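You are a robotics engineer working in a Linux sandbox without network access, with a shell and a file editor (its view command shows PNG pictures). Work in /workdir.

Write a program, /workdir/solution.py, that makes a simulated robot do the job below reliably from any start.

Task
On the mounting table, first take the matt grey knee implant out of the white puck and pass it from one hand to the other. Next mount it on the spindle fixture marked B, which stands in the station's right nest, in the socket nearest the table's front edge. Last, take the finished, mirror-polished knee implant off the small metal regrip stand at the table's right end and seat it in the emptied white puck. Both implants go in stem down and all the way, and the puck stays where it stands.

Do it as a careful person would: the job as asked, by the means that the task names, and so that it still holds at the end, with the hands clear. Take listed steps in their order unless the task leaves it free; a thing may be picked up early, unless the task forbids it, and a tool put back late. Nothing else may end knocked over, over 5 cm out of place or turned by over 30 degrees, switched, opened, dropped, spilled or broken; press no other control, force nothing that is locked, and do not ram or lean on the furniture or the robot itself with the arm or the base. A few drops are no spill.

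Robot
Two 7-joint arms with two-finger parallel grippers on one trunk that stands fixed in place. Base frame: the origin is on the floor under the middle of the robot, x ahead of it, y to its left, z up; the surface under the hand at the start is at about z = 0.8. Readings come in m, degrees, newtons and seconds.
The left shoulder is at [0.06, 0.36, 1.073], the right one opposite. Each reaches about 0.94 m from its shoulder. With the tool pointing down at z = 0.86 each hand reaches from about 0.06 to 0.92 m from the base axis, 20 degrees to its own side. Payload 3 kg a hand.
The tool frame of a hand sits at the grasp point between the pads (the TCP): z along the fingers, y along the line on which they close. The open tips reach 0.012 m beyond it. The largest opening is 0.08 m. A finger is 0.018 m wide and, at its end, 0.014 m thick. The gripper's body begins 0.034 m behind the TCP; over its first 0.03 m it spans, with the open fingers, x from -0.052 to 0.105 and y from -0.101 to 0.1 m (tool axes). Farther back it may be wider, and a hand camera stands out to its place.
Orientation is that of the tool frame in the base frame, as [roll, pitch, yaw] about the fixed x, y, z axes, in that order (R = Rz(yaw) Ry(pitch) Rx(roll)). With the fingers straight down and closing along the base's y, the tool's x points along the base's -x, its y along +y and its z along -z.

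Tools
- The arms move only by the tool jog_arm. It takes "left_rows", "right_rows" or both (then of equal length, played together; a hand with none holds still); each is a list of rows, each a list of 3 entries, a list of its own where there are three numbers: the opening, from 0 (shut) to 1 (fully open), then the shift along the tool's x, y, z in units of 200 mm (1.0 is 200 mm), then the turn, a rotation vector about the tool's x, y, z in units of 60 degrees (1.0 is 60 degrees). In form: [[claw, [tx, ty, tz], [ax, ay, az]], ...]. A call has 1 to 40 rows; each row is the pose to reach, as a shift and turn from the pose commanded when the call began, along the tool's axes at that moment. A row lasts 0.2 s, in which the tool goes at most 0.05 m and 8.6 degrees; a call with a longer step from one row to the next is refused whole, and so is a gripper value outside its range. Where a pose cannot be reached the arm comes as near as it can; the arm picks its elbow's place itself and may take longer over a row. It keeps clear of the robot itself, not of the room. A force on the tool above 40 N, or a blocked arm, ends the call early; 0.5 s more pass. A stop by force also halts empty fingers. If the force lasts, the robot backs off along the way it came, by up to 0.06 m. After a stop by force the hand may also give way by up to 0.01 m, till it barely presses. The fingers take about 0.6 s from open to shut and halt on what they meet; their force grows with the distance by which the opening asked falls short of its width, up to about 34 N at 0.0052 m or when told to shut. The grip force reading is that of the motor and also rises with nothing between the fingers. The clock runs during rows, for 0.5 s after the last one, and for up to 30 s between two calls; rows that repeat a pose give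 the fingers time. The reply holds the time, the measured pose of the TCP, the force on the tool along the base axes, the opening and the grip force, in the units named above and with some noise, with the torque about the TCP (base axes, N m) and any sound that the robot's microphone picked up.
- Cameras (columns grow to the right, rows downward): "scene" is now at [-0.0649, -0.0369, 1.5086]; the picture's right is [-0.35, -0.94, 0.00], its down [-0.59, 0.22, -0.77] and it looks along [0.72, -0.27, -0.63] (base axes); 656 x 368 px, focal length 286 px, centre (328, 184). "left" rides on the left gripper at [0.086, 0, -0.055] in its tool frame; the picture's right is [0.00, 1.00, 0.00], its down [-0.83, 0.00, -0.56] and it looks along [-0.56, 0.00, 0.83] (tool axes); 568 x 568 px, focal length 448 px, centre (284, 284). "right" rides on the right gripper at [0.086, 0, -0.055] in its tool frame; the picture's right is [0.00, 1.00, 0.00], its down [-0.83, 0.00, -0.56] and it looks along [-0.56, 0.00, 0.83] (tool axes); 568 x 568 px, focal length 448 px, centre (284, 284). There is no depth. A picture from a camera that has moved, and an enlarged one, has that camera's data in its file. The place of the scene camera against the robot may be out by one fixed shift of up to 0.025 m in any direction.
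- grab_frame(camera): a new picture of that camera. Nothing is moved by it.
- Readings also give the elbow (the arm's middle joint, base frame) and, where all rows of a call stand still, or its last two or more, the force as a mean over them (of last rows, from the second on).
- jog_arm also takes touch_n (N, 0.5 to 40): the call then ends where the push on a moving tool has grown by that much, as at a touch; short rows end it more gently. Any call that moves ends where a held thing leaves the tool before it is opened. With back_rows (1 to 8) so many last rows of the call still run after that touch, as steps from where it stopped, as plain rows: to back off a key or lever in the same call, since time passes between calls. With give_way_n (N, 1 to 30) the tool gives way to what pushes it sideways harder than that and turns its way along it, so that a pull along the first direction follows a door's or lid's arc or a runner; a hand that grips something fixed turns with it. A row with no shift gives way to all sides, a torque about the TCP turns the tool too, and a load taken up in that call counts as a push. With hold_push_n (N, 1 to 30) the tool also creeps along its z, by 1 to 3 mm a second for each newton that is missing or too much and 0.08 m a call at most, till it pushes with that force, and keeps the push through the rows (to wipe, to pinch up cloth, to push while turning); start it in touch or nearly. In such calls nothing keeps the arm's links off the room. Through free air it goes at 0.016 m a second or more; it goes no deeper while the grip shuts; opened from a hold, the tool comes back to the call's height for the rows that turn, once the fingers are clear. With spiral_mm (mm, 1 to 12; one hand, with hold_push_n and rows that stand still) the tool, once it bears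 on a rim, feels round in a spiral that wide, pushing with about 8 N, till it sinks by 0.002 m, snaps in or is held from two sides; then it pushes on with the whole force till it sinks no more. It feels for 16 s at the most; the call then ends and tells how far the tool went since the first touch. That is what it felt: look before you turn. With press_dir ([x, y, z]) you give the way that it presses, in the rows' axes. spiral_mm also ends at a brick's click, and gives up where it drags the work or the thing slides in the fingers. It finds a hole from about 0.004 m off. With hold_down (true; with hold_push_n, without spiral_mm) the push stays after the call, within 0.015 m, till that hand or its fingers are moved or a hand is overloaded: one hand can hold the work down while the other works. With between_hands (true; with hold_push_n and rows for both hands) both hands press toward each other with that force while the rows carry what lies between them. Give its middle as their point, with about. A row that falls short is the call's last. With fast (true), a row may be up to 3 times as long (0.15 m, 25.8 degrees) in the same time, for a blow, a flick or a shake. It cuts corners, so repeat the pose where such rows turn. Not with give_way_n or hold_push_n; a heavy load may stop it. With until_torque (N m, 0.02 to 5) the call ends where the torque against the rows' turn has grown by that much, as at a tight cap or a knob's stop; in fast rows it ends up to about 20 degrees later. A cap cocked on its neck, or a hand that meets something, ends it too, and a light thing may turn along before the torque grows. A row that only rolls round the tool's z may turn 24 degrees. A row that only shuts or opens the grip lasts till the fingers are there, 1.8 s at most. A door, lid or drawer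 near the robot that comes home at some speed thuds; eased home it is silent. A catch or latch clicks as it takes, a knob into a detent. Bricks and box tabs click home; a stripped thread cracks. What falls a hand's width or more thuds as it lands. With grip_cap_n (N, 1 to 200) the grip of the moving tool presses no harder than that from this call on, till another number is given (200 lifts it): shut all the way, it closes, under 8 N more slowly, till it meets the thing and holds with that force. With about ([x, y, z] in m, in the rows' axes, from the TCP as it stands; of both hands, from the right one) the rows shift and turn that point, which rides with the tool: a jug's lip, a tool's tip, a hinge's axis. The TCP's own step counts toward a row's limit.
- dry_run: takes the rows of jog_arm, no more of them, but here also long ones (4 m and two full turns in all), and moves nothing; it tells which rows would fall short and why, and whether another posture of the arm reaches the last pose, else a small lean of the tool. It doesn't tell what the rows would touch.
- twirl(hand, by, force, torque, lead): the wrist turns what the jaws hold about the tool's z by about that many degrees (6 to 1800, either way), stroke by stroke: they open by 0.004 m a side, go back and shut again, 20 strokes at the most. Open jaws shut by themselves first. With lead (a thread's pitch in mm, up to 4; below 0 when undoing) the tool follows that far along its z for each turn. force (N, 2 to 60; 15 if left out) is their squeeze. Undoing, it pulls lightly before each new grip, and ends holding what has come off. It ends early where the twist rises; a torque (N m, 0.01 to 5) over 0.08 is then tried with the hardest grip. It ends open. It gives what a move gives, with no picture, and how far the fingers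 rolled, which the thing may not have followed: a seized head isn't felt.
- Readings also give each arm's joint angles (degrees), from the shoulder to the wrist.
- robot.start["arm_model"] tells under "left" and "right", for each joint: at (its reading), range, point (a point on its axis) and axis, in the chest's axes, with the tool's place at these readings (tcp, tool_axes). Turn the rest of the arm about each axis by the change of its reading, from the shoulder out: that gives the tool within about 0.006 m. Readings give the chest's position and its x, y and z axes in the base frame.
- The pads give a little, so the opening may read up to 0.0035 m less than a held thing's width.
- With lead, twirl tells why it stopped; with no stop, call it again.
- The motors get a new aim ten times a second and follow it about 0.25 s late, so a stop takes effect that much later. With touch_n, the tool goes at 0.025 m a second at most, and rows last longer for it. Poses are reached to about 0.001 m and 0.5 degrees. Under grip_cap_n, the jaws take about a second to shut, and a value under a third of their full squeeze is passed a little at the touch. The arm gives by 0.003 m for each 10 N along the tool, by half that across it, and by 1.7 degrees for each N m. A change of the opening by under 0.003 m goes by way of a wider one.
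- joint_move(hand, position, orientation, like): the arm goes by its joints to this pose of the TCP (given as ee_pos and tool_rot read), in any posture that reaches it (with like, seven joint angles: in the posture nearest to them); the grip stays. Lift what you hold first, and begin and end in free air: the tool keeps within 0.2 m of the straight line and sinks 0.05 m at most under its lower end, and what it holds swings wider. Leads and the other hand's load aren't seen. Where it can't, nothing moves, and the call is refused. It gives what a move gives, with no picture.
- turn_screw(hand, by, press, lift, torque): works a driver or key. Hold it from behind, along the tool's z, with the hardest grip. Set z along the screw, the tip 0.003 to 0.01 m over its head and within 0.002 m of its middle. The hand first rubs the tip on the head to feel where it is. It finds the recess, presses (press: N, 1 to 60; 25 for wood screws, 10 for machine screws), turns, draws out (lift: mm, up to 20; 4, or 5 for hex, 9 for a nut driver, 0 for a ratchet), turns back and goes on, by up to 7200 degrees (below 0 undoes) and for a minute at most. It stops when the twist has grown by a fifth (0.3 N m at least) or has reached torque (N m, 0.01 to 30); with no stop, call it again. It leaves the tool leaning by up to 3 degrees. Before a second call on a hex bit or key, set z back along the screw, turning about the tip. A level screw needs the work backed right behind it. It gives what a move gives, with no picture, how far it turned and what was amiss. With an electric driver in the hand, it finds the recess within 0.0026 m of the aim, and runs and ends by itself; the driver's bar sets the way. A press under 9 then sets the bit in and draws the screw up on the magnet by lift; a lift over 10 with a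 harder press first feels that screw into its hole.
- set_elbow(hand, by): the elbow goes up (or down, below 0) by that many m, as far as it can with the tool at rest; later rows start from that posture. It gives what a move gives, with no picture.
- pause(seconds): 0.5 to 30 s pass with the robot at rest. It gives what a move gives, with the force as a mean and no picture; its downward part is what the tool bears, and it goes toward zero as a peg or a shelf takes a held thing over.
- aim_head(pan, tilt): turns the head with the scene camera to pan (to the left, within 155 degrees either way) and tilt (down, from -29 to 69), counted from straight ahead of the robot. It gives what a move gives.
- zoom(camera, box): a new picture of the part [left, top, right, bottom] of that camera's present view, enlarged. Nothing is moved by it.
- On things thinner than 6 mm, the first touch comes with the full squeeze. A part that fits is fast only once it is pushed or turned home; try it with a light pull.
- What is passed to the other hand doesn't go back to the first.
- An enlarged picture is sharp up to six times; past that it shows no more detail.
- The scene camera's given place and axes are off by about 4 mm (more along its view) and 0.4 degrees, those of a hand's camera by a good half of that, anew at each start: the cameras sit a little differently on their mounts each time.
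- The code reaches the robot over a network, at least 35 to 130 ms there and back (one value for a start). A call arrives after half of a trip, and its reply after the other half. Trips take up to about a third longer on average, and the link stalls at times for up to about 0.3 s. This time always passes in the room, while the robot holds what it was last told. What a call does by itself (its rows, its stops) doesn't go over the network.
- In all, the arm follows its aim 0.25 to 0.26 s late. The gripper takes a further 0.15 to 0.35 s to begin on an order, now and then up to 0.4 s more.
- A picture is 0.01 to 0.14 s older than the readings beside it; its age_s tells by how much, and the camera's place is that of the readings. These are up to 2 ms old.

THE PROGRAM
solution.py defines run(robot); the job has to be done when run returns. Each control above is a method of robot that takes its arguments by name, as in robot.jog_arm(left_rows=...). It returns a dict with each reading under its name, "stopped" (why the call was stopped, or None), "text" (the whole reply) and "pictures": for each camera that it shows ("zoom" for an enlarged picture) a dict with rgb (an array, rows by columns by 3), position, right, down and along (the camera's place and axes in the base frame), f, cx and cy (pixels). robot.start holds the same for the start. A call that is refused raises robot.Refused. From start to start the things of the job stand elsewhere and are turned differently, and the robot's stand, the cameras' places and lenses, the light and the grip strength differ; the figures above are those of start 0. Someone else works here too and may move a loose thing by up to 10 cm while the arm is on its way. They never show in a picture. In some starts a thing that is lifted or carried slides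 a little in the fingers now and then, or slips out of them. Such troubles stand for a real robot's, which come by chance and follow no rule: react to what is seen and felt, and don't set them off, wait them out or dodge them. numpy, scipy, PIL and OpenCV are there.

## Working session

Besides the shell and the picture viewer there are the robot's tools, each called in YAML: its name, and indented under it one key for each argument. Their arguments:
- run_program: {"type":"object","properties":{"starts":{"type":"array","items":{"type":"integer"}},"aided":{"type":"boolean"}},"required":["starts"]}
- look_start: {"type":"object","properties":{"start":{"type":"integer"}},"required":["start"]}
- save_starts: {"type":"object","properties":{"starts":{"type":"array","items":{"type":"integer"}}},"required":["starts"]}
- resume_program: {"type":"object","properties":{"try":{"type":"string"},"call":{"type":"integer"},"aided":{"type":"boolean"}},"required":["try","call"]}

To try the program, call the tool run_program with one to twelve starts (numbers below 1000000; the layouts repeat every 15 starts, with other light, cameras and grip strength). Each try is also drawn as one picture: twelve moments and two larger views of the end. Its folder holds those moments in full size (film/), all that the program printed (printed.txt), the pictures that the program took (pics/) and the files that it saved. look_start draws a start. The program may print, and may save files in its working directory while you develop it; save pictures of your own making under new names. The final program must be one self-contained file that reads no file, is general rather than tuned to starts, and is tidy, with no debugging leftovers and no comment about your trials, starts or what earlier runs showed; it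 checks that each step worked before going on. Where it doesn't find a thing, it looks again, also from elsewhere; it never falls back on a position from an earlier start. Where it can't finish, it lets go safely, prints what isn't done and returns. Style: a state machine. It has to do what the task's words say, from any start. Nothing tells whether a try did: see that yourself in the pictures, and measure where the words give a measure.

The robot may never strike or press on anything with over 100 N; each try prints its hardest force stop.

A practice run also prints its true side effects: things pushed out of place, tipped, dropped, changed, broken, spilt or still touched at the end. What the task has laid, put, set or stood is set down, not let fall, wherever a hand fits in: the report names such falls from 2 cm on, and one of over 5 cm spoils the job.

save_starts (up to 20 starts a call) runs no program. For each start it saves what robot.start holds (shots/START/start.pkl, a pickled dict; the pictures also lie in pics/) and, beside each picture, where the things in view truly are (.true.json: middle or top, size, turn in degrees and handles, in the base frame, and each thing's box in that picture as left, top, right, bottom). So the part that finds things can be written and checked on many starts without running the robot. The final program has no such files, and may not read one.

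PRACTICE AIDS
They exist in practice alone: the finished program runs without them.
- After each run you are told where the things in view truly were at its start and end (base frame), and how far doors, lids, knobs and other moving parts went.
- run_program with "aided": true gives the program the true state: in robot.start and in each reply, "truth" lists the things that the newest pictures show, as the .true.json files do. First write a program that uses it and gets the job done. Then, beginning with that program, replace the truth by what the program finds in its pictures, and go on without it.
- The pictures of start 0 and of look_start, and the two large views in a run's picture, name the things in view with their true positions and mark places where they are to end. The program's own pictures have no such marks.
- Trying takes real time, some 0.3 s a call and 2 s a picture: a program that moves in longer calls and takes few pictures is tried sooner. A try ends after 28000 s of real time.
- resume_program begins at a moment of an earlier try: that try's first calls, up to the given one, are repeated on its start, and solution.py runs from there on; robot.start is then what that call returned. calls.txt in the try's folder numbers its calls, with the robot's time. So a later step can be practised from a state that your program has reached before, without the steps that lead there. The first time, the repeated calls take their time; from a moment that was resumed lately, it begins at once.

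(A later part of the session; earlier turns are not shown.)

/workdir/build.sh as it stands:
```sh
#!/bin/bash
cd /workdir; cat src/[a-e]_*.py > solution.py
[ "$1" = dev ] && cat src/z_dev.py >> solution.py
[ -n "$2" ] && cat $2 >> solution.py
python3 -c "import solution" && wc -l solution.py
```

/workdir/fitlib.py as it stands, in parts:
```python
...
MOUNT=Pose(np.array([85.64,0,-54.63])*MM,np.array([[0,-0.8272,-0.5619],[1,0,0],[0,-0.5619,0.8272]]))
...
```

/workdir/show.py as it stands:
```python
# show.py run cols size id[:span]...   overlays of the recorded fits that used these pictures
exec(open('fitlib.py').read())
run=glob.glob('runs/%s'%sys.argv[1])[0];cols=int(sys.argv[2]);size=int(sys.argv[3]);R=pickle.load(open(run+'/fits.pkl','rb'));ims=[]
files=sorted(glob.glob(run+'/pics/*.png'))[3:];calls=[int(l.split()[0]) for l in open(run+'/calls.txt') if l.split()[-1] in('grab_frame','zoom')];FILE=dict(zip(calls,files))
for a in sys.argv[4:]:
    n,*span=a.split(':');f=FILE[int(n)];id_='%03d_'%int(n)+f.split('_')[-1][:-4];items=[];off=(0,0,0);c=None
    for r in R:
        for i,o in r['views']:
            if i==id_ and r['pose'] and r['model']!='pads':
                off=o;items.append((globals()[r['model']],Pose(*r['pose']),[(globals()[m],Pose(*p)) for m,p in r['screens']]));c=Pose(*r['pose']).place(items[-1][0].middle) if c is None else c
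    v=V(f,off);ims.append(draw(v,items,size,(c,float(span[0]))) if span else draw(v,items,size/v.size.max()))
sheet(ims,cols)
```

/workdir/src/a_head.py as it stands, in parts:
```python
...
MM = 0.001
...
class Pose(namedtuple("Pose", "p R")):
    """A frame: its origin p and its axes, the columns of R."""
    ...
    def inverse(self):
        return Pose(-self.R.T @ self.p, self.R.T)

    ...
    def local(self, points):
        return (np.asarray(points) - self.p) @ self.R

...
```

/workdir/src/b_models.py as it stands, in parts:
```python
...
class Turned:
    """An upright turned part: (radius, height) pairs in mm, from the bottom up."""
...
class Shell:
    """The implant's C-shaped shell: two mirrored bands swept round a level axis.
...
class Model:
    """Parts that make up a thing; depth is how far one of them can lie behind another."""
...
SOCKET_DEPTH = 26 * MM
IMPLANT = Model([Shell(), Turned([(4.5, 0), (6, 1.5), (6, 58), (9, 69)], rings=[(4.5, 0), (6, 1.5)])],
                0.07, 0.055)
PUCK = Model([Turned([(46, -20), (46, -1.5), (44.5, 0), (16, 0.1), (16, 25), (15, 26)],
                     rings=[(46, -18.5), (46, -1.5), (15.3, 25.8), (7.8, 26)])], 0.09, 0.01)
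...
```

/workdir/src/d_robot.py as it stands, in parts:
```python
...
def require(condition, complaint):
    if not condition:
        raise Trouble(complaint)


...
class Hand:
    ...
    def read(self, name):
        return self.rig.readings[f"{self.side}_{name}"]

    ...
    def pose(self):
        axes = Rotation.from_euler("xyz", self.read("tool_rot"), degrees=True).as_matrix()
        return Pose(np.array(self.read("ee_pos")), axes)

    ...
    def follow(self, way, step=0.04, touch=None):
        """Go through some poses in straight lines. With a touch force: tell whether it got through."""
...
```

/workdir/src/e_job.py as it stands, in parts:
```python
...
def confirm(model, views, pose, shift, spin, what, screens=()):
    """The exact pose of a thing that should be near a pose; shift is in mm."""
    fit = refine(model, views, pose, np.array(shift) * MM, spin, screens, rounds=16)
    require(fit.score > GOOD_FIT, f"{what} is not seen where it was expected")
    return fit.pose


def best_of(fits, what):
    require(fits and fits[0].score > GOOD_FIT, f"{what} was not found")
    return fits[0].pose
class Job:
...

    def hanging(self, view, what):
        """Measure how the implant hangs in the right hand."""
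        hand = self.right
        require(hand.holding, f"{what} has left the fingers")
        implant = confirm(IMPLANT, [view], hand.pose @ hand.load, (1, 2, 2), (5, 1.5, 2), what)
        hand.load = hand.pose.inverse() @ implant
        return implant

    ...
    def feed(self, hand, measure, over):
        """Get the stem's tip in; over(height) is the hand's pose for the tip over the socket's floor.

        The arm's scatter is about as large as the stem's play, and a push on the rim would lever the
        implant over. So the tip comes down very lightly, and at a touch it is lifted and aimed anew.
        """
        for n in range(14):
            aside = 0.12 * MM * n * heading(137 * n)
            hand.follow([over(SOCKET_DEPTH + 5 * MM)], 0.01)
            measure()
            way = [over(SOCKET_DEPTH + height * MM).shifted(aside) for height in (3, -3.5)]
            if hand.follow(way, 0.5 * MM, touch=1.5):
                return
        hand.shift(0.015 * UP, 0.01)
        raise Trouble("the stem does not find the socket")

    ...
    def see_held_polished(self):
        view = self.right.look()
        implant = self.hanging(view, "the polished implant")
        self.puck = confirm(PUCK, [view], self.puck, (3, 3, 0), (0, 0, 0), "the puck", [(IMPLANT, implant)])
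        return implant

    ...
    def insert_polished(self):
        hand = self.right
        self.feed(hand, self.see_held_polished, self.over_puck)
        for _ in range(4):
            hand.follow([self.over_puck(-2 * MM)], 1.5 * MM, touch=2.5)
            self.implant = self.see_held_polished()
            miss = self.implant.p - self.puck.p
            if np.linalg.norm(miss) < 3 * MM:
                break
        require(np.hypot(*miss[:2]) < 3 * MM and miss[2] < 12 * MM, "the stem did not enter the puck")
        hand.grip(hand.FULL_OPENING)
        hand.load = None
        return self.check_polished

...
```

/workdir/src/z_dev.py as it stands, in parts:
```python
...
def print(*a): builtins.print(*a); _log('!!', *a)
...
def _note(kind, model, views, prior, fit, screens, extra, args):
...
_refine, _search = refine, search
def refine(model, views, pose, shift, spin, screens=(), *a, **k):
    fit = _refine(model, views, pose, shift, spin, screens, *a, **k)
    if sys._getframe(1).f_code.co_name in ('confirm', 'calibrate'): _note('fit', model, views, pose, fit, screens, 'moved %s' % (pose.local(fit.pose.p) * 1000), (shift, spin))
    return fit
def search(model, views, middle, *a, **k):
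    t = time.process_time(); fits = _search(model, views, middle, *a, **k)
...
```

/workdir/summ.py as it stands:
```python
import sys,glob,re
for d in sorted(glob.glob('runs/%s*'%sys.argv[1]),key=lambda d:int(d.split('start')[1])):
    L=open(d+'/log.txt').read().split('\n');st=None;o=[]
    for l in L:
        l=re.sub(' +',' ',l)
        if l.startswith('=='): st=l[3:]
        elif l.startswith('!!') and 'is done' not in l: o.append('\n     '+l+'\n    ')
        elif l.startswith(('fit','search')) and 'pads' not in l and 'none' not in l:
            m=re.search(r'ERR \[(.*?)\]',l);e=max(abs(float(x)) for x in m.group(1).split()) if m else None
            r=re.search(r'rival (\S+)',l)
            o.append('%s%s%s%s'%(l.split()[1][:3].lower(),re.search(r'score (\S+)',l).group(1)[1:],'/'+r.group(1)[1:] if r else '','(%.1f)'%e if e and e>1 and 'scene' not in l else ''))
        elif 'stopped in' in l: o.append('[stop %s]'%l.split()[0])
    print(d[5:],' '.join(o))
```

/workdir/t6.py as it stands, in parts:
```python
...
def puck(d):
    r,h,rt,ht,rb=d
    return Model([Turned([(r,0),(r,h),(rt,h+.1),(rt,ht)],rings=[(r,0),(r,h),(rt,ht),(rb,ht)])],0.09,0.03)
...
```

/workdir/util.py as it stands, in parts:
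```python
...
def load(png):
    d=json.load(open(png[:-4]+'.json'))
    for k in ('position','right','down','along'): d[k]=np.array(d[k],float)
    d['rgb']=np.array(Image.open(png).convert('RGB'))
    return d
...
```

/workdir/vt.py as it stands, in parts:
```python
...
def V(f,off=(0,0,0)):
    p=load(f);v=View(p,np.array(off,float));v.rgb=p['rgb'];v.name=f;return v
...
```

run_program:
  starts: [0,7,8,9]
  aided: true

```text
start 0: the program ran to its end; ended at 217 s after 103 calls; force stops 0; side effects: none; picture: runs/026_start0/film.png
truly, at the start (base frame, m): matt knee implant middle [0.53, -0.3, 0.859], turned -90.0 degrees; fixture B socket 1 top [0.845, -0.01, 1.03], turned -110.0 degrees; polished knee implant middle [0.695, -0.65, 1.029], turned -30.0 degrees; white puck socket top [0.53, -0.3, 0.82], turned -90.0 degrees; spindle fixture middle [0.9, -0.01, 1.19], turned -90.0 degrees
truly, at the end (base frame, m): matt knee implant middle [0.843, -0.009, 1.069], turned -98.0 degrees; fixture B socket 1 top [0.845, -0.01, 1.03], turned -110.0 degrees; polished knee implant middle [0.53, -0.301, 0.859], turned 30.0 degrees; white puck socket top [0.53, -0.3, 0.82], turned -90.0 degrees; catch tray middle [0.695, -0.02, 0.807], turned -90.0 degrees; right turning nest middle [0.9, -0.01, 0.959], turned to 0.0 degrees (shut 0.0, open 360.0); spindle fixture middle [0.9, -0.01, 1.19], turned -90.0 degrees; left turning nest middle [0.9, 0.31, 0.959], turned to 0.0 degrees (shut 0.0, open 360.0); spindle fixture middle [0.9, 0.31, 1.19], turned -90.0 degrees; middle table drawer middle [0.62, 0.257, 0.665], slid to 0.0 (shut 0.0, open 0.38)
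truly, parts that move: right turning nest turns from 0 (shut) to 360 (open) degrees: -0 at the start, -0 to -0 on the way, 0 at the end; left turning nest turns from 0 (shut) to 360 (open) degrees: 0 at the start, 0 to 0 on the way, 0 at the end; middle table drawer slides from 0 (shut) to 380 (open) mm: 0 at the start, 0 to 0 on the way, 0 at the end; right table drawer slides from 0 (shut) to 380 (open) mm: 0 at the start, 0 to 0 on the way, 0 at the end
The job is done.

start 7: the program ran to its end; ended at 211 s after 105 calls; force stops 0; side effects: none; picture: runs/026_start7/film.png
truly, at the start (base frame, m): matt knee implant middle [0.536, -0.25, 0.859], turned -90.0 degrees; fixture B socket 1 top [0.845, 0.04, 1.03], turned -110.0 degrees; polished knee implant middle [0.695, -0.6, 1.029], turned -30.0 degrees; white puck socket top [0.536, -0.25, 0.82], turned -90.0 degrees; spindle fixture middle [0.9, 0.04, 1.19], turned -90.0 degrees; right turning nest middle [0.9, 0.04, 0.959], turned to -0.0 degrees (shut 0.0, open 360.0)
truly, at the end (base frame, m): matt knee implant middle [0.843, 0.04, 1.069], turned -96.0 degrees; fixture B socket 1 top [0.845, 0.04, 1.03], turned -110.0 degrees; polished knee implant middle [0.536, -0.252, 0.859], turned 30.0 degrees; white puck socket top [0.536, -0.25, 0.82], turned -90.0 degrees; catch tray middle [0.701, 0.03, 0.807], turned -90.0 degrees; right turning nest middle [0.9, 0.04, 0.959], turned to -0.0 degrees (shut 0.0, open 360.0); spindle fixture middle [0.9, 0.04, 1.19], turned -90.0 degrees; catch tray middle [0.701, 0.35, 0.807], turned -90.0 degrees; left turning nest middle [0.9, 0.36, 0.959], turned to 0.0 degrees (shut 0.0, open 360.0); spindle fixture middle [0.9, 0.36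, 1.19], turned -90.0 degrees; middle table drawer middle [0.62, 0.307, 0.665], slid to 0.0 (shut 0.0, open 0.38); carrier puck middle [0.536, -0.25, 0.823], turned -90.0 degrees
truly, parts that move: right turning nest turns from 0 (shut) to 360 (open) degrees: -0 at the start, -0 to -0 on the way, -0 at the end; left turning nest turns from 0 (shut) to 360 (open) degrees: 0 at the start, 0 to 0 on the way, 0 at the end; middle table drawer slides from 0 (shut) to 380 (open) mm: 0 at the start, 0 to 0 on the way, 0 at the end; right table drawer slides from 0 (shut) to 380 (open) mm: 0 at the start, 0 to 0 on the way, 0 at the end
The job is done.

start 8: the program ran to its end; ended at 191 s after 92 calls; force stops 0; side effects: none; picture: runs/026_start8/film.png
truly, at the start (base frame, m): matt knee implant middle [0.428, -0.35, 0.859], turned -90.0 degrees; fixture B socket 1 top [0.745, -0.06, 1.03], turned -110.0 degrees; polished knee implant middle [0.595, -0.7, 1.029], turned -30.0 degrees; white puck socket top [0.428, -0.35, 0.82], turned -90.0 degrees; spindle fixture middle [0.8, -0.06, 1.19], turned -90.0 degrees
truly, at the end (base frame, m): matt knee implant middle [0.743, -0.059, 1.069], turned -104.0 degrees; fixture B socket 1 top [0.745, -0.06, 1.03], turned -110.0 degrees; polished knee implant middle [0.428, -0.35, 0.859], turned 30.0 degrees; white puck socket top [0.428, -0.35, 0.82], turned -90.0 degrees; catch tray middle [0.593, -0.07, 0.807], turned -90.0 degrees; right turning nest middle [0.8, -0.06, 0.959], turned to -0.0 degrees (shut 0.0, open 360.0); spindle fixture middle [0.8, -0.06, 1.19], turned -90.0 degrees; left turning nest middle [0.8, 0.26, 0.959], turned to 0.0 degrees (shut 0.0, open 360.0);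 spindle fixture middle [0.8, 0.26, 1.19], turned -90.0 degrees; middle table drawer middle [0.52, 0.207, 0.665], slid to 0.0 (shut 0.0, open 0.38)
truly, parts that move: right turning nest turns from 0 (shut) to 360 (open) degrees: -0 at the start, -0 to -0 on the way, -0 at the end; left turning nest turns from 0 (shut) to 360 (open) degrees: 0 at the start, 0 to 0 on the way, 0 at the end; middle table drawer slides from 0 (shut) to 380 (open) mm: 0 at the start, 0 to 0 on the way, 0 at the end; right table drawer slides from 0 (shut) to 380 (open) mm: 0 at the start, 0 to 0 on the way, 0 at the end
The job is done.

start 9: the program ran to its end; ended at 214 s after 101 calls; force stops 0; side effects: none; picture: runs/026_start9/film.png
truly, at the start (base frame, m): matt knee implant middle [0.411, -0.3, 0.859], turned -90.0 degrees; fixture B socket 1 top [0.745, -0.01, 1.03], turned -110.0 degrees; polished knee implant middle [0.578, -0.666, 1.029], turned 133.0 degrees; white puck socket top [0.411, -0.3, 0.82], turned -90.0 degrees
truly, at the end (base frame, m): matt knee implant middle [0.743, -0.01, 1.069], turned -100.0 degrees; fixture B socket 1 top [0.745, -0.01, 1.03], turned -110.0 degrees; polished knee implant middle [0.412, -0.301, 0.859], turned 30.0 degrees; white puck socket top [0.411, -0.3, 0.82], turned -90.0 degrees; catch tray middle [0.576, -0.02, 0.807], turned -90.0 degrees; right turning nest middle [0.8, -0.01, 0.959], turned to -0.0 degrees (shut 0.0, open 360.0); spindle fixture middle [0.8, -0.01, 1.19], turned -90.0 degrees; left turning nest middle [0.8, 0.31, 0.959], turned to 0.0 degrees (shut 0.0, open 360.0); spindle fixture middle [0.8, 0.31, 1.19], turned -90.0 degrees; middle table drawer middle [0.52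, 0.257, 0.665], slid to 0.0 (shut 0.0, open 0.38)
truly, parts that move: right turning nest turns from 0 (shut) to 360 (open) degrees: -0 at the start, -0 to -0 on the way, -0 at the end; left turning nest turns from 0 (shut) to 360 (open) degrees: 0 at the start, 0 to 0 on the way, 0 at the end; middle table drawer slides from 0 (shut) to 380 (open) mm: 0 at the start, 0 to 0 on the way, 0 at the end; right table drawer slides from 0 (shut) to 380 (open) mm: 0 at the start, 0 to 0 on the way, 0 at the end
The job is done.
```

```bash
cd /workdir && cp solution.py tmp/good_026.py && python3 summ.py 026; sed -n '/== bring_matt/,$p' runs/026_start7/log.txt | cut -c1-190
```

```text
026_start0 sta.49/.38 fix.47/.29 ful.57/.41 puc.45/.14 imp.60/.45 imp.66 imp.63 imp.63 imp.46 soc.46 imp.52 soc.40 [stop 52] imp.48 soc.43 imp.47 soc.32 imp.49 soc.48 sta.52/.19 sta.38/.14 imp.50/.32 imp.60 imp.60 imp.60 puc.66/.15 imp.59(1.3) puc.60 [stop 89] imp.60(1.2) puc.58 [stop 93] imp.47 puc.57 [stop 95] imp.50 puc.60 imp.60(1.2) puc.62(1.1)
026_start7 sta.46/.30 fix.44/.27 ful.54/.39 puc.50/.15(1.5) imp.63/.46 imp.67 imp.62 imp.63 imp.45 soc.38 imp.46 soc.39 [stop 52] imp.45 soc.38 imp.43 soc.32 imp.47 soc.38 sta.49/.22 sta.38/.17 imp.43/.31(1.1) imp.61 imp.53 imp.57 puc.69/.16(1.5) imp.56 puc.59(1.5) [stop 90] imp.58 puc.60(1.5) [stop 93] imp.57 puc.56(1.5) [stop 97] imp.44 puc.62(1.5) imp.58 puc.65(1.3)
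026_start8 sta.44/.37 fix.48/.19 ful.52/.40 puc.48/.10 imp.61/.41 imp.69 imp.64 imp.62 imp.54(1.1) soc.44 imp.53 soc.42 imp.53 soc.39 imp.50 soc.42 sta.48/.18 sta.41/.00 imp.51/.32 imp.63 imp.55 imp.61 puc.69/.13(1.5) imp.58 puc.60 [stop 84] imp.48 puc.63 imp.59(1.4) puc.65(1.5)
026_start9 sta.48/.37 fix.47/.16 ful.55/.39 puc.49/.11 imp.66/.49 imp.67 imp.59 imp.61 imp.54 soc.49 imp.50 soc.41 [stop 51] imp.54 soc.45 imp.46 soc.39 imp.42 soc.44 sta.50/.21 sta.36/.13 imp.51/.36 imp.56 imp.56 imp.60 puc.62/.20 imp.56 puc.61 [stop 89] imp.58 puc.59 [stop 93] imp.47 puc.61 imp.61 puc.61
== bring_matt
   46 t92 jog left 10 [0.8325, 0.0432, 1.0985] g11.2 F [0.2, 1.1, -3.5] q [64, 57, -65, 73, -131, 6, -179]  
fit IMPLANT ['047_left', '048_zoom'] score 0.45 p [ 833.6   43.1 1072.6] yaw -94.1 lean 1.1 ERR [ 0.4  0.  -0.4] yaw -0.1 tilt 1.1/0 moved [ 0.7 -1.1  0.6]
fit SOCKET ['047_left', '048_zoom'] score 0.38 p [ 845.2   39.7 1030.3] yaw 0.0 lean 0.0 ERR [ 0.2 -0.3  0.3] yaw 0.0 tilt 0.0/0 moved [ 0.2 -0.1  0.8]
== insert_matt
   49 t95 jog left 4 [0.8431, 0.0394, 1.0863] g11.2 F [-0.1, 0.1, -3.2] q [63, 59, -64, 70, -128, 7, -180]  
fit IMPLANT ['050_left', '051_zoom'] score 0.46 p [ 845.    38.9 1060.6] yaw -94.2 lean 0.8 ERR [ 0.6  0.3 -0.4] yaw -0.2 tilt 0.8/1 moved [0.3 0.2 0.2]
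fit SOCKET ['050_left', '051_zoom'] score 0.39 p [ 845.1   39.9 1030. ] yaw 0.0 lean 0.0 ERR [ 0.1 -0.1 -0. ] yaw 0.0 tilt 0.0/0 moved [-0.1  0.2 -0.3]
   52 t100 jog left 19 [0.8438, 0.0384, 1.0815] g11.2 F [-0.7, -0.5, -3.1] q [62, 60, -64, 70, -127, 6, -180] stopped in row 16 (left hand): the force on the tool changed by as much as was a
   53 t101 jog left 3 [0.8439, 0.0406, 1.0864] g11.2 F [-0.1, -0.7, -2.2] q [62, 59, -63, 70, -130, 7, -179]  
fit IMPLANT ['054_left', '055_zoom'] score 0.45 p [ 845.8   39.9 1060.6] yaw -94.6 lean 0.7 ERR [ 0.7 -0.6 -0.4] yaw -0.6 tilt 0.7/1 moved [-0.   0.3 -0.1]
fit SOCKET ['054_left', '055_zoom'] score 0.38 p [ 845.2   39.8 1029.9] yaw 0.0 lean 0.0 ERR [ 0.2 -0.2 -0.1] yaw 0.0 tilt 0.0/0 moved [ 0.1 -0.1 -0.1]
   56 t107 jog left 19 [0.8435, 0.0409, 1.0785] g11.2 F [-0.6, 0.1, -2.7] q [62, 60, -64, 70, -128, 6, -180]  
   57 t109 jog left 6 [0.8426, 0.0391, 1.0667] g11.2 F [-0.5, -0.2, -3.0] q [63, 60, -64, 71, -128, 8, -179]  
fit IMPLANT ['058_left', '059_zoom'] score 0.43 p [ 844.4   39.  1040.8] yaw -94.2 lean 0.2 ERR [ 0.5 -0.  -0.2] yaw -0.2 tilt 0.2/0 moved [-0.3 -0.  -0.1]
fit SOCKET ['058_left', '059_zoom'] score 0.32 p [ 845.2   39.8 1030.2] yaw 0.0 lean 0.0 ERR [ 0.2 -0.2  0.2] yaw 0.0 tilt 0.0/0 moved [0.1 0.  0.3]
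   60 t112 jog left 1 [0.8422, 0.0396, 1.0673] g79.5 F [0.6, 0.3, 0.6] q [63, 60, -64, 71, -129, 8, -179]  
== check_matt
   61 t113 jog left 7 [0.7747, 0.0435, 1.0663] g79.5 F [-0.3, -0.1, 0.7] q [76, 52, -66, 90, -139, 13, -173]  
fit IMPLANT ['062_left', '063_zoom'] score 0.47 p [ 846.    39.7 1030.2] yaw -96.1 lean 4.6 ERR [-0.1 -0.1  0.1] yaw -0.1 tilt 4.6/5 moved [0.1 0.7 0. ]
fit SOCKET ['062_left', '063_zoom'] score 0.38 p [ 845.2   39.5 1030.1] yaw 0.0 lean 0.0 ERR [ 0.2 -0.5  0.1] yaw 0.0 tilt 0.0/0 moved [-0.  -0.3 -0.1]
== clear_left
   64 t117 jog left 8 [0.5864, 0.1161, 1.0569] g79.5 F [-0.2, -0.7, 0.4] q [121, 39, -92, 136, -146, 28, -168]  
== find_polished
   65 t121 jog right 17 [0.4205, -0.4472, 1.2984] g79.6 F [0.5, 0.0, 0.1] q [-19, -31, 4, 115, 2, 96, -16]  
search STAND ['067_scene'] score 0.49 p [ 682.9 -604.1  991.3] yaw -0.2 lean 0.0  rival 0.22 1.0s
   68 t126 jog right 12 [0.602, -0.6643, 1.1508] g79.6 F [-0.5, -0.3, -0.5] q [-20, 7, -14, 100, 17, 68, -74]  
   70 t129 jog right 12 [0.5883, -0.5716, 1.1549] g79.6 F [-0.3, 0.1, 0.4] q [-15, -7, -7, 119, 0, 53, -1]  
   72 t132 jog right 12 [0.657, -0.508, 1.1496] g79.6 F [-1.1, -0.2, -0.6] q [-11, 5, 1, 102, -15, 66, 70]  
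search STAND ['069_right', '071_right', '073_right'] score 0.38 p [ 694.  -601.9  989.1] yaw 1.2 lean 0.0  rival 0.17 2.3s
search IMPLANT ['069_right', '071_right', '073_right'] score 0.43 p [ 694.6 -599.9  988.9] yaw -29.9 lean 0.0 ERR [-0.4  0.1 -1.1] yaw 0.1 tilt 0.0/0 rival 0.31 8.4s
== hook_polished
   74 t146 jog right 12 [0.6972, -0.6019, 1.1087] g73.5 F [0.6, -0.1, 0.0] q [-18, 24, -3, 81, 1, 76, 99]  
fit IMPLANT ['075_right'] score 0.61 p [ 695.3 -598.1  989.6] yaw -29.8 lean 1.4 ERR [ 0.1  1.  -0.5] yaw 0.2 tilt 1.4/0 moved [-0.2  1.9  0.7]
   76 t147 jog right 3 [0.6939, -0.5965, 1.0876] g73.5 F [0.2, 0.7, 1.0] q [-18, 23, -3, 85, 1, 72, 99]  
   77 t150 jog right 11 [0.693, -0.5994, 1.0461] g73.5 F [0.5, 0.6, -0.4] q [-18, 24, -3, 89, 1, 67, 98]  
fit IMPLANT ['078_right'] score 0.53 p [ 695.  -599.   989.6] yaw -30.1 lean 0.5 ERR [ 0.   0.6 -0.4] yaw -0.1 tilt 0.5/0 moved [ 0.2 -0.9  0.1]
   79 t152 jog right 3 [0.695, -0.5999, 1.047] g73.5 F [-0.1, 0.2, 0.6] q [-18, 24, -3, 89, 1, 66, 99]  
   80 t154 jog right 1 [0.6949, -0.5999, 1.047] g47.8 F [-0.2, -0.4, 0.7] q [-18, 24, -3, 89, 1, 66, 99]  
   81 t156 jog right 6 [0.6948, -0.5997, 1.0561] g47.4 F [0.2, -0.3, -3.4] q [-18, 24, -3, 88, 1, 68, 99]  
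   82 t158 jog right 1 [0.694, -0.5997, 1.0577] g45.8 F [-0.1, -0.3, -0.3] q [-18, 23, -3, 88, 1, 68, 99]  
   83 t161 jog right 8 [0.6953, -0.5999, 1.1072] g45.8 F [0.5, 0.3, -2.9] q [-18, 23, -4, 82, 2, 75, 99]  
   84 pause [0.06, 0.16, -0.15] [-0.09, 0.25, -3.0]
== bring_polished
   85 t167 jog right 18 [0.5404, -0.2484, 1.0529] g45.7 F [0.9, -0.2, -2.6] q [0, -8, 12, 131, 2, 58, 71]  
fit IMPLANT ['086_right'] score 0.57 p [ 540.  -248.4  989.6] yaw 30.1 lean 0.6 ERR [-0.   0.  -0.4] yaw 0.1 tilt 0.6/0 moved [ 0.1 -0.  -0.3]
search PUCK ['086_right'] score 0.69 p [ 535.4 -249.6  818.5] yaw 0.0 lean 0.0 ERR [-0.6  0.4 -1.5] yaw 0.0 tilt 0.0/0 rival 0.16 0.9s
   87 t170 jog right 7 [0.5346, -0.2511, 0.9247] g45.7 F [-0.6, -0.8, -3.7] q [0, 3, 12, 139, 0, 38, 73]  
== insert_polished
   88 t171 jog right 4 [0.5342, -0.2495, 0.9126] g45.7 F [0.6, 0.0, -3.0] q [0, 5, 12, 140, 0, 36, 73]  
fit IMPLANT ['089_right'] score 0.56 p [ 533.5 -248.6  848.9] yaw 29.8 lean 0.5 ERR [-0.2  0.2 -0.1] yaw -0.2 tilt 0.5/1 moved [ 0.1  0.4 -0.4]
fit PUCK ['089_right'] score 0.59 p [ 535.9 -250.   818.5] yaw 0.0 lean 0.0 ERR [-0.1  0.  -1.5] yaw 0.0 tilt 0.0/0 moved [ 0.5 -0.3  0. ]
   90 t175 jog right 22 [0.5353, -0.2504, 0.9089] g45.7 F [0.3, 0.1, -2.2] q [0, 5, 12, 139, -1, 36, 74] stopped in row 11 (right hand): the force on the tool changed by as much as was asked
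   91 t176 jog right 3 [0.5361, -0.2506, 0.9132] g45.7 F [-0.1, -0.2, -2.6] q [0, 5, 12, 139, -1, 36, 74]  
fit IMPLANT ['092_right'] score 0.58 p [ 536.9 -253.   850.5] yaw 30.1 lean 2.8 ERR [ 0.  -0.3  0.4] yaw 0.1 tilt 2.8/0 moved [-0.4 -2.8  1. ]
fit PUCK ['092_right'] score 0.60 p [ 535.8 -250.1  818.5] yaw 0.0 lean 0.0 ERR [-0.2 -0.1 -1.5] yaw 0.0 tilt 0.0/0 moved [-0.1 -0.2  0. ]
   93 t179 jog right 22 [0.5365, -0.25, 0.9087] g45.6 F [0.4, 0.4, -2.3] q [0, 6, 12, 139, 3, 37, 70] stopped in row 11 (right hand): the force on the tool changed by as much as was asked; t
   94 t180 jog right 3 [0.5362, -0.2499, 0.9121] g45.6 F [0.0, 0.4, -2.9] q [0, 5, 12, 139, 3, 37, 70]  
fit IMPLANT ['095_right'] score 0.57 p [ 534.  -246.9  849.1] yaw 29.8 lean 2.9 ERR [-0.9  0.4  0. ] yaw -0.2 tilt 2.9/3 moved [ 0.2  3.  -0.3]
fit PUCK ['095_right'] score 0.56 p [ 535.7 -250.   818.5] yaw 0.0 lean 0.0 ERR [-0.3  0.  -1.5] yaw 0.0 tilt 0.0/0 moved [-0.1  0.1  0. ]
   96 t185 jog right 19 [0.5369, -0.2505, 0.9048] g45.4 F [-0.6, 0.6, -2.3] q [1, 6, 12, 139, -2, 36, 74]  
   97 t189 jog right 19 [0.5363, -0.2491, 0.8814] g44.0 F [0.1, -0.3, -0.1] q [1, 9, 12, 140, -3, 32, 75] stopped in row 18 (right hand): the force on the tool changed by as much as was aske
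fit IMPLANT ['098_right'] score 0.44 p [ 534.8 -249.1  819.5] yaw 29.6 lean 0.9 ERR [-0.6  1.  -0.5] yaw -0.4 tilt 0.9/1 moved [-0.9  0.3  1.2]
fit PUCK ['098_right'] score 0.62 p [ 535.8 -250.4  818.5] yaw 0.0 lean 0.0 ERR [-0.2 -0.4 -1.5] yaw 0.0 tilt 0.0/0 moved [ 0.1 -0.4  0. ]
   99 t191 jog right 1 [0.5363, -0.2493, 0.8825] g79.7 F [0.2, -0.9, 0.2] q [1, 9, 12, 140, -3, 32, 75]  
== check_polished
   100 t193 jog right 8 [0.5357, -0.2475, 0.9581] g79.7 F [0.2, 0.8, 0.9] q [1, -1, 12, 138, 0, 43, 73]  
   101 t199 jog right 28 [0.543, -0.3396, 1.0191] g79.7 F [0.6, -0.2, -0.2] q [3, -7, -2, 135, 6, 53, -97]  
   103 t203 jog right 15 [0.6185, -0.2715, 1.0195] g79.7 F [0.6, 0.4, -0.1] q [7, 8, 2, 115, 2, 61, -158]  
fit IMPLANT ['102_right', '104_right'] score 0.58 p [ 535.1 -248.2  819.4] yaw 29.6 lean 5.3 ERR [ 0.5  0.6 -0.8] yaw -0.4 tilt 5.3/5 moved [0.5 2.3 0.8]
fit PUCK ['102_right', '104_right'] score 0.65 p [ 535.7 -249.7  818.7] yaw 0.0 lean 0.0 ERR [-0.3  0.3 -1.3] yaw 0.0 tilt 0.0/0 moved [-0.1  0.7  0.2]
== finish
   105 t211 jog right 32 [0.4229, -0.4528, 1.2976] g79.7 F [-0.2, -0.8, 0.4] q [-19, -30, 3, 115, 2, 95, -16]  
!! The job is done.
```

View /workdir/runs/026_start9/film.png

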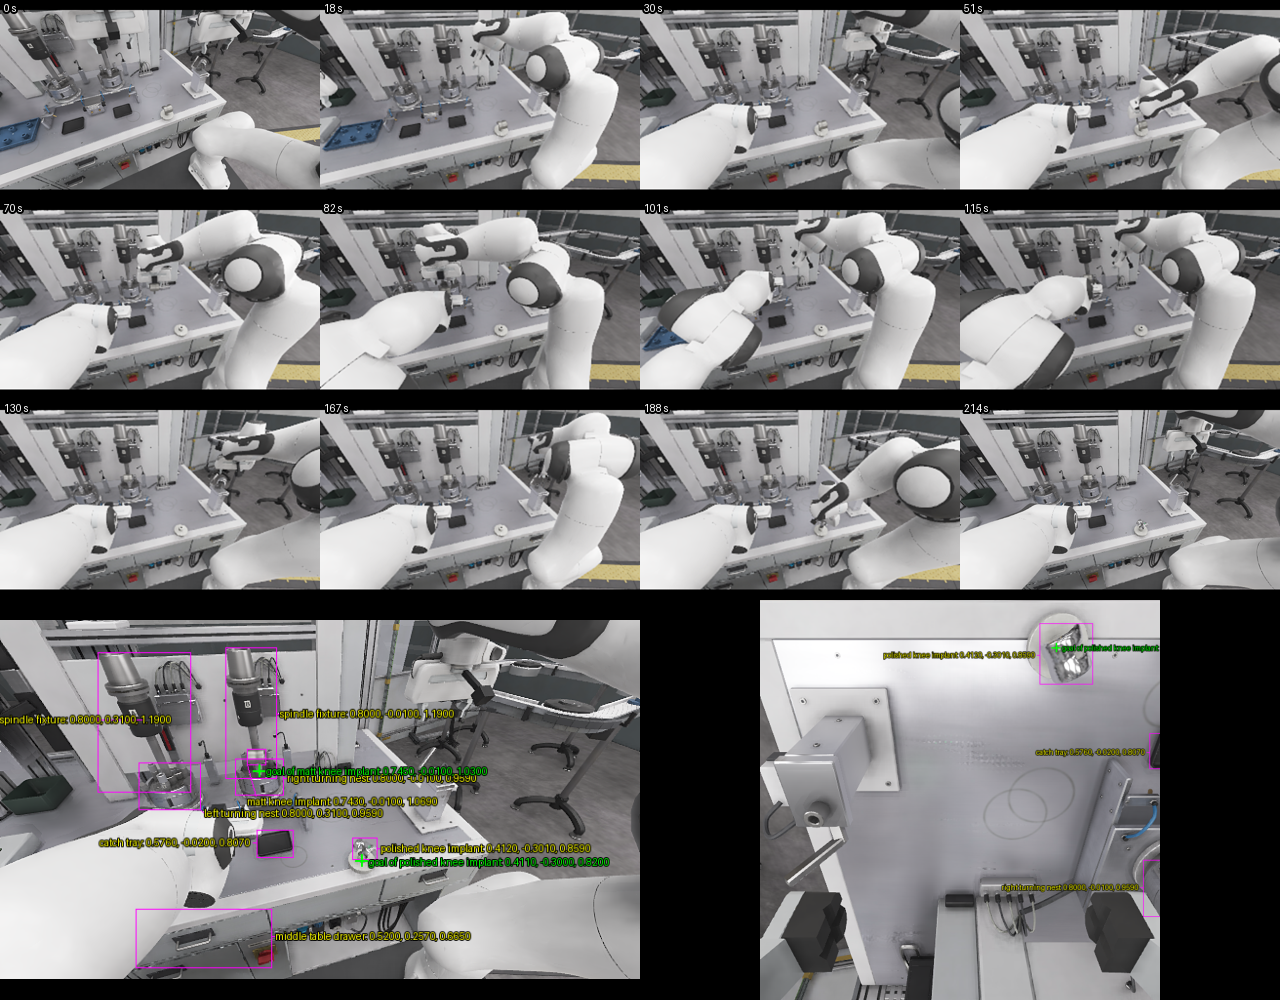

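```bash
cd /workdir && python3 show.py 026_start7 2 640 86:0.11 89:0.11 92:0.11 95:0.11
```

```text
(no output)
```

View /workdir/tmp/a.png

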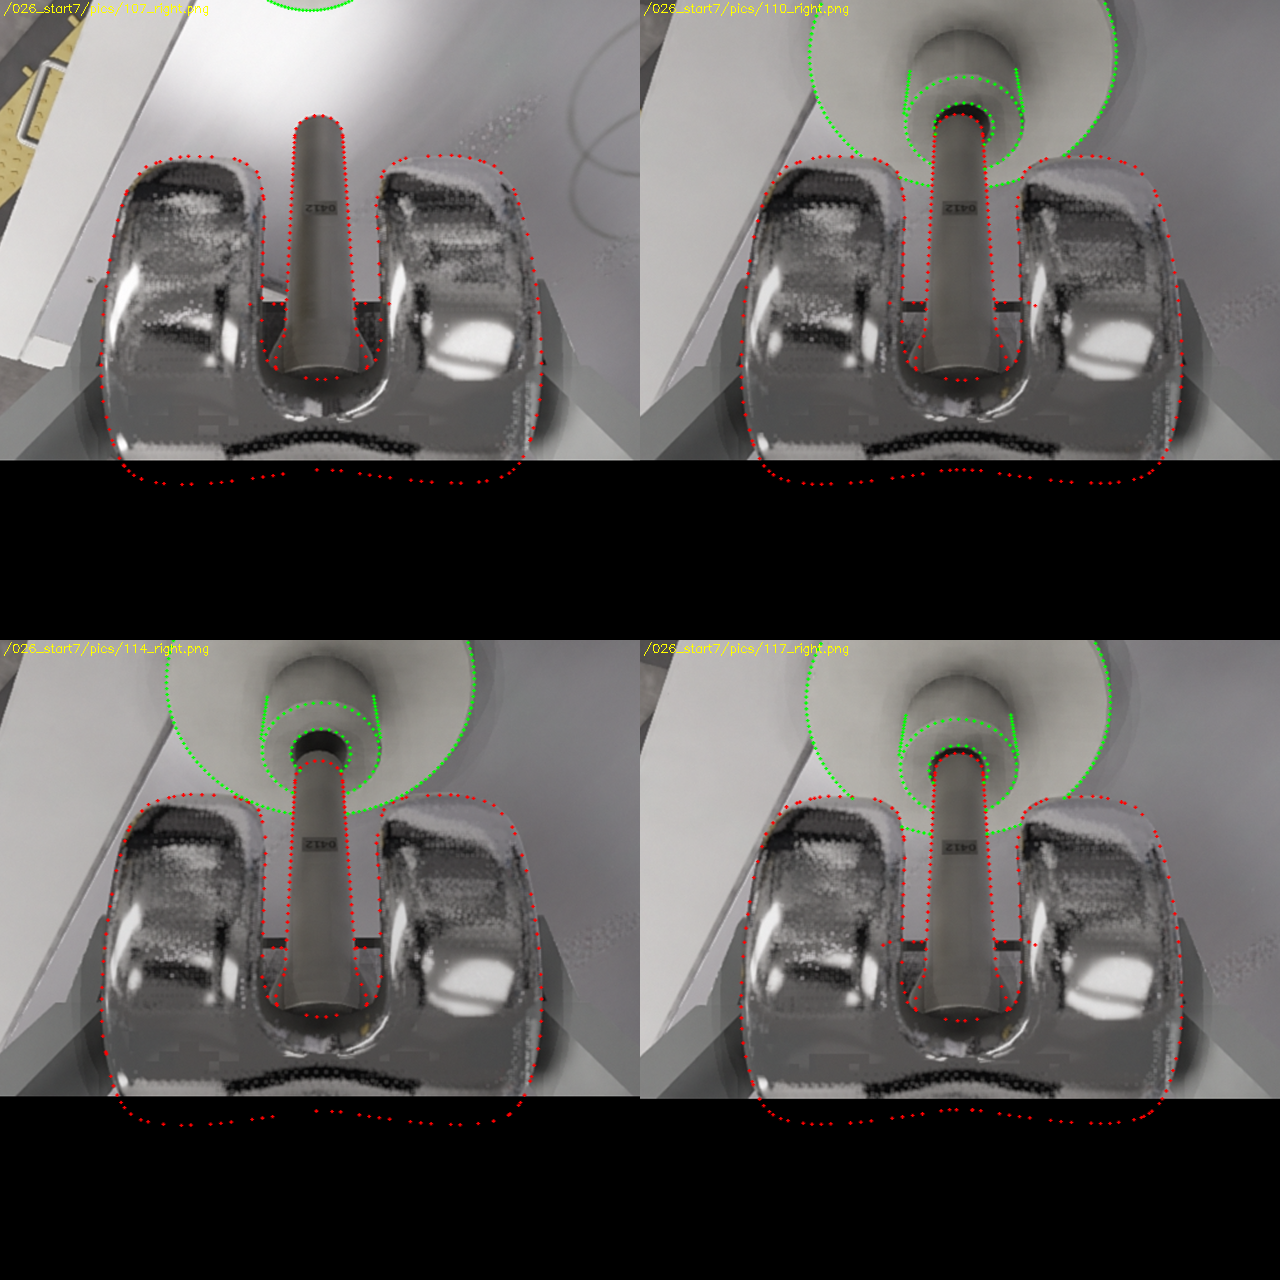

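```bash
cd /workdir && cat > bench.py <<'E'
exec(open('/workdir/fitlib.py').read())
def records(pat):
    for run in sorted(glob.glob('runs/'+pat)):
        R=pickle.load(open(run+'/fits.pkl','rb'))
        files=sorted(glob.glob(run+'/pics/*.png'))[3:];calls=[int(l.split()[0]) for l in open(run+'/calls.txt') if l.split()[-1] in('grab_frame','zoom')];FILE=dict(zip(calls,files))
        for r in R:
            r['run']=run[5:];r['V']=lambda r=r,FILE=FILE:[V(FILE[int(i[:3])],o) for i,o in r['views']]
            r['prior']=Pose(*r['prior']);r['pose']=r['pose'] and Pose(*r['pose']);r['scr']=[(globals()[m],Pose(*p)) for m,p in r['screens']]
            yield r
def tool_of(v): return Pose(v.camera.p-v.camera.R@np.zeros(3),v.camera.R)@MOUNT.inverse()
E
cat > tmp/b1.py <<'E'
exec(open('bench.py').read())
stem=Turned([(4.5, 0), (6, 1.5), (6, 58), (9, 69)])
def M(step): return Model([IMPLANT.parts[0],stem,Turned([(4.5,0),(6,1.5)],rings=[(4.5,0),(6,1.5)],step=step)],0.07,0.055)
models={'old':IMPLANT,'.8':M(.8),'.5':M(.5)}
for r in records(sys.argv[1]):
    if r['model']=='IMPLANT' and r['kind']=='fit' and r['state'] in('bring_polished','insert_polished','hand_over'):
        vs=r['V']();v0=V(vs[0].name);tool=v0.camera@MOUNT.inverse();o=[]
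        prior=tool@Pose(np.array([0,0,.063]),Rotation.from_matrix(np.round(tool.R.T@r['prior'].R)).as_matrix())
        for k,m in models.items():
            f=refine(m,vs,prior,np.array((1,2,2))*MM,(5,1.5,2),rounds=16);L=tool.inverse()@f.pose
            o.append('%s %.2f %s %5.1f'%(k,f.score,np.array2string(L.p*1000,formatter={'float':'{:5.1f}'.format}),np.degrees(L.R[0,2])))
        print(r['run'],r['views'][0][0],r['state'][:4],' | '.join(o))
E
python3 tmp/b1.py '026*'
```

```text
026_start0 036_right hand old 0.63 [ -0.0   0.3  62.9]   0.3 | .8 0.63 [ -0.3   0.3  63.0]   0.5 | .5 0.65 [ -0.3   0.2  63.0]   0.5
026_start0 085_right brin old 0.60 [ -0.9  -0.0  63.1]   0.7 | .8 0.61 [ -1.0   0.0  63.1]   0.8 | .5 0.63 [ -1.0   0.0  63.1]   0.9
026_start0 088_right inse old 0.59 [ -1.0   0.1  63.6]   0.5 | .8 0.60 [ -1.0   0.1  63.6]   0.6 | .5 0.61 [ -1.0   0.1  63.6]   0.6
026_start0 091_right inse old 0.60 [ -1.8  -0.2  63.2]   1.3 | .8 0.61 [ -1.7  -0.1  63.1]   1.3 | .5 0.61 [ -1.7  -0.1  63.2]   1.3
026_start0 094_right inse old 0.47 [  1.7  -0.1  62.4]  -1.7 | .8 0.43 [  1.7  -0.2  62.4]  -1.7 | .5 0.40 [  5.4  -0.5  62.4]  -5.7
026_start0 096_right inse old 0.50 [  3.0  -0.0  61.1]  -2.8 | .8 0.47 [  3.0  -0.0  61.1]  -2.8 | .5 0.44 [  3.0   0.0  61.2]  -2.8
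026_start7 035_right hand old 0.63 [ -0.4  -0.1  62.9]   0.7 | .8 0.63 [ -0.4  -0.2  62.9]   0.8 | .5 0.64 [ -0.4  -0.2  62.9]   0.8
026_start7 086_right brin old 0.57 [ -0.5  -0.3  63.0]   0.9 | .8 0.59 [ -0.5  -0.3  63.0]   0.9 | .5 0.61 [ -0.5  -0.3  63.0]   0.9
026_start7 089_right inse old 0.57 [  0.0  -0.4  63.0]   0.4 | .8 0.58 [  0.0  -0.4  63.0]   0.4 | .5 0.59 [ -0.0  -0.4  63.0]   0.4
026_start7 092_right inse old 0.56 [ -0.0  -0.4  62.9]   0.4 | .8 0.57 [ -0.0  -0.5  62.9]   0.4 | .5 0.57 [ -0.4  -0.5  63.4]   0.4
026_start7 095_right inse old 0.56 [  0.2  -0.4  62.8]   0.1 | .8 0.58 [  0.1  -0.4  62.8]   0.2 | .5 0.59 [  0.1  -0.4  62.8]   0.2
026_start7 098_right inse old 0.44 [  0.5  -1.2  61.4]  -0.3 | .8 0.40 [  0.3  -1.3  61.4]  -0.1 | .5 0.37 [  4.9  -1.1  62.9]  -5.3
026_start8 034_right hand old 0.62 [ -0.2  -0.5  63.1]   0.1 | .8 0.64 [ -0.4  -0.5  63.1]   0.3 | .5 0.65 [ -0.5  -0.5  63.1]   0.4
026_start8 079_right brin old 0.61 [ -0.5  -0.7  63.1]   0.2 | .8 0.62 [ -0.6  -0.7  63.1]   0.3 | .5 0.64 [ -0.6  -0.7  63.1]   0.4
026_start8 082_right inse old 0.58 [ -0.6  -0.7  63.7]  -0.2 | .8 0.58 [ -0.7  -0.7  63.7]  -0.0 | .5 0.59 [ -0.8  -0.7  63.7]   0.0
026_start8 085_right inse old 0.48 [  0.2  -1.0  62.8]  -0.4 | .8 0.44 [  0.2  -1.1  62.8]  -0.4 | .5 0.41 [  0.2  -1.1  62.8]  -0.4
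026_start9 035_right hand old 0.61 [ -0.3   0.1  62.7]   0.6 | .8 0.62 [ -0.5   0.1  62.7]   0.7 | .5 0.63 [ -0.5   0.2  62.7]   0.8
026_start9 085_right brin old 0.60 [ -0.1  -0.4  62.5]   0.2 | .8 0.61 [ -0.3  -0.3  62.5]   0.4 | .5 0.63 [ -0.3  -0.3  62.5]   0.5
026_start9 088_right inse old 0.56 [  0.1  -0.3  62.6]   0.0 | .8 0.58 [ -0.0  -0.3  62.6]   0.2 | .5 0.58 [ -0.5  -0.4  63.2]   0.3
026_start9 091_right inse old 0.57 [ -0.1  -0.4  62.4]  -0.1 | .8 0.58 [ -0.1  -0.4  62.5]  -0.2 | .5 0.59 [ -0.1  -0.4  62.4]  -0.1
026_start9 094_right inse old 0.47 [  0.6  -0.5  61.2]  -0.2 | .8 0.44 [  0.6  -0.5  61.2]  -0.2 | .5 0.40 [  7.0  -0.6  62.7]  -7.1
```

```bash
cd /workdir && cat > edit.py <<'E'
def sub(f,a,b):
    f='/workdir/src/'+f;s=open(f).read();assert s.count(a)==1,(f,s.count(a),a);open(f,'w').write(s.replace(a,b))
E
python3 - <<'E'
exec(open('/workdir/edit.py').read())
sub('b_models.py','''IMPLANT = Model([Shell(), Turned([(4.5, 0), (6, 1.5), (6, 58), (9, 69)], rings=[(4.5, 0), (6, 1.5)])],
                0.07, 0.055)''','''TIP = (4.5, 0), (6, 1.5)
IMPLANT = Model([Shell(), Turned([*TIP, (6, 58), (9, 69)]), Turned(TIP, rings=TIP, step=0.8)], 0.07, 0.055)''')
sub('e_job.py','''    """The exact pose of a thing that should be near a pose; shift is in mm."""
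    fit = refine(model, views, pose, np.array(shift) * MM, spin, screens, rounds=16)
''','''    """The exact pose of a thing that should be near a pose; shift is in mm.

    A fit far from that pose counts only if it is clearly better than the near one.
    """
    near, far = (refine(model, views, pose, np.multiply(shift, k * MM), np.multiply(spin, k), screens, rounds=16)
                 for k in (0.35, 1))
    fit = far if far.score > near.score + 0.025 else near
''')
sub('e_job.py','''    def hanging(self, view, what):''','''    def hanging(self, view, what, screens=()):''')
sub('e_job.py','''(1, 2, 2), (5, 1.5, 2), what)''','''(1, 2, 2), (5, 1.5, 2), what, screens)''')
sub('e_job.py','''        implant = self.hanging(view, "the polished implant")
        self.puck''','''        implant = self.hanging(view, "the polished implant", [(PUCK, self.puck)])
        self.puck''')
sub('e_job.py','for height in (3, -3.5)]','for height in (3.5, -4.5)]')
sub('e_job.py','hand.follow([over(SOCKET_DEPTH + 5 * MM)], 0.01)','hand.follow([over(SOCKET_DEPTH + 6 * MM)], 0.01)')
sub('e_job.py','''            miss = self.implant.p - self.puck.p
            if np.linalg.norm(miss) < 3 * MM:
                break
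        require(np.hypot(*miss[:2]) < 3 * MM and miss[2] < 12 * MM, "the stem did not enter the puck")
''','''            miss = self.implant.p - self.puck.p
            require(np.hypot(*miss[:2]) < 4 * MM and miss[2] < SOCKET_DEPTH - 3 * MM, "the stem did not enter the puck")
            if miss[2] < 3 * MM:
                break
''')
sub('z_dev.py','''def refine(model, views, pose, shift, spin, screens=(), *a, **k):
    fit = _refine(model, views, pose, shift, spin, screens, *a, **k)
    if sys._getframe(1).f_code.co_name in ('confirm', 'calibrate'): _note('fit', model, views, pose, fit, screens, 'moved %s' % (pose.local(fit.pose.p) * 1000), (shift, spin))
    return fit
''','''_last = []
def refine(model, views, pose, shift, spin, screens=(), *a, **k):
    fit = _refine(model, views, pose, shift, spin, screens, *a, **k); _last[:] = _last[-1:] + [fit]
    if sys._getframe(1).f_code.co_name == 'calibrate': _note('fit', model, views, pose, fit, screens, 'moved %s' % (pose.local(fit.pose.p) * 1000), (shift, spin))
    return fit
_confirm = confirm
def confirm(model, views, pose, shift, spin, what, screens=(), *a, **k):
    got = None
    try:
        got = _confirm(model, views, pose, shift, spin, what, screens, *a, **k); return got
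    finally:
        fit = next((f for f in _last if f.pose is got), max(_last, key=lambda f: f.score))
        _note('fit', model, views, pose, fit, screens, 'moved %s n/f %.2f %.2f' % (pose.local(fit.pose.p) * 1000, _last[0].score, _last[1].score), (np.array(shift) * MM, spin))
''')
E
./build.sh dev
```

```text
1073 solution.py
```

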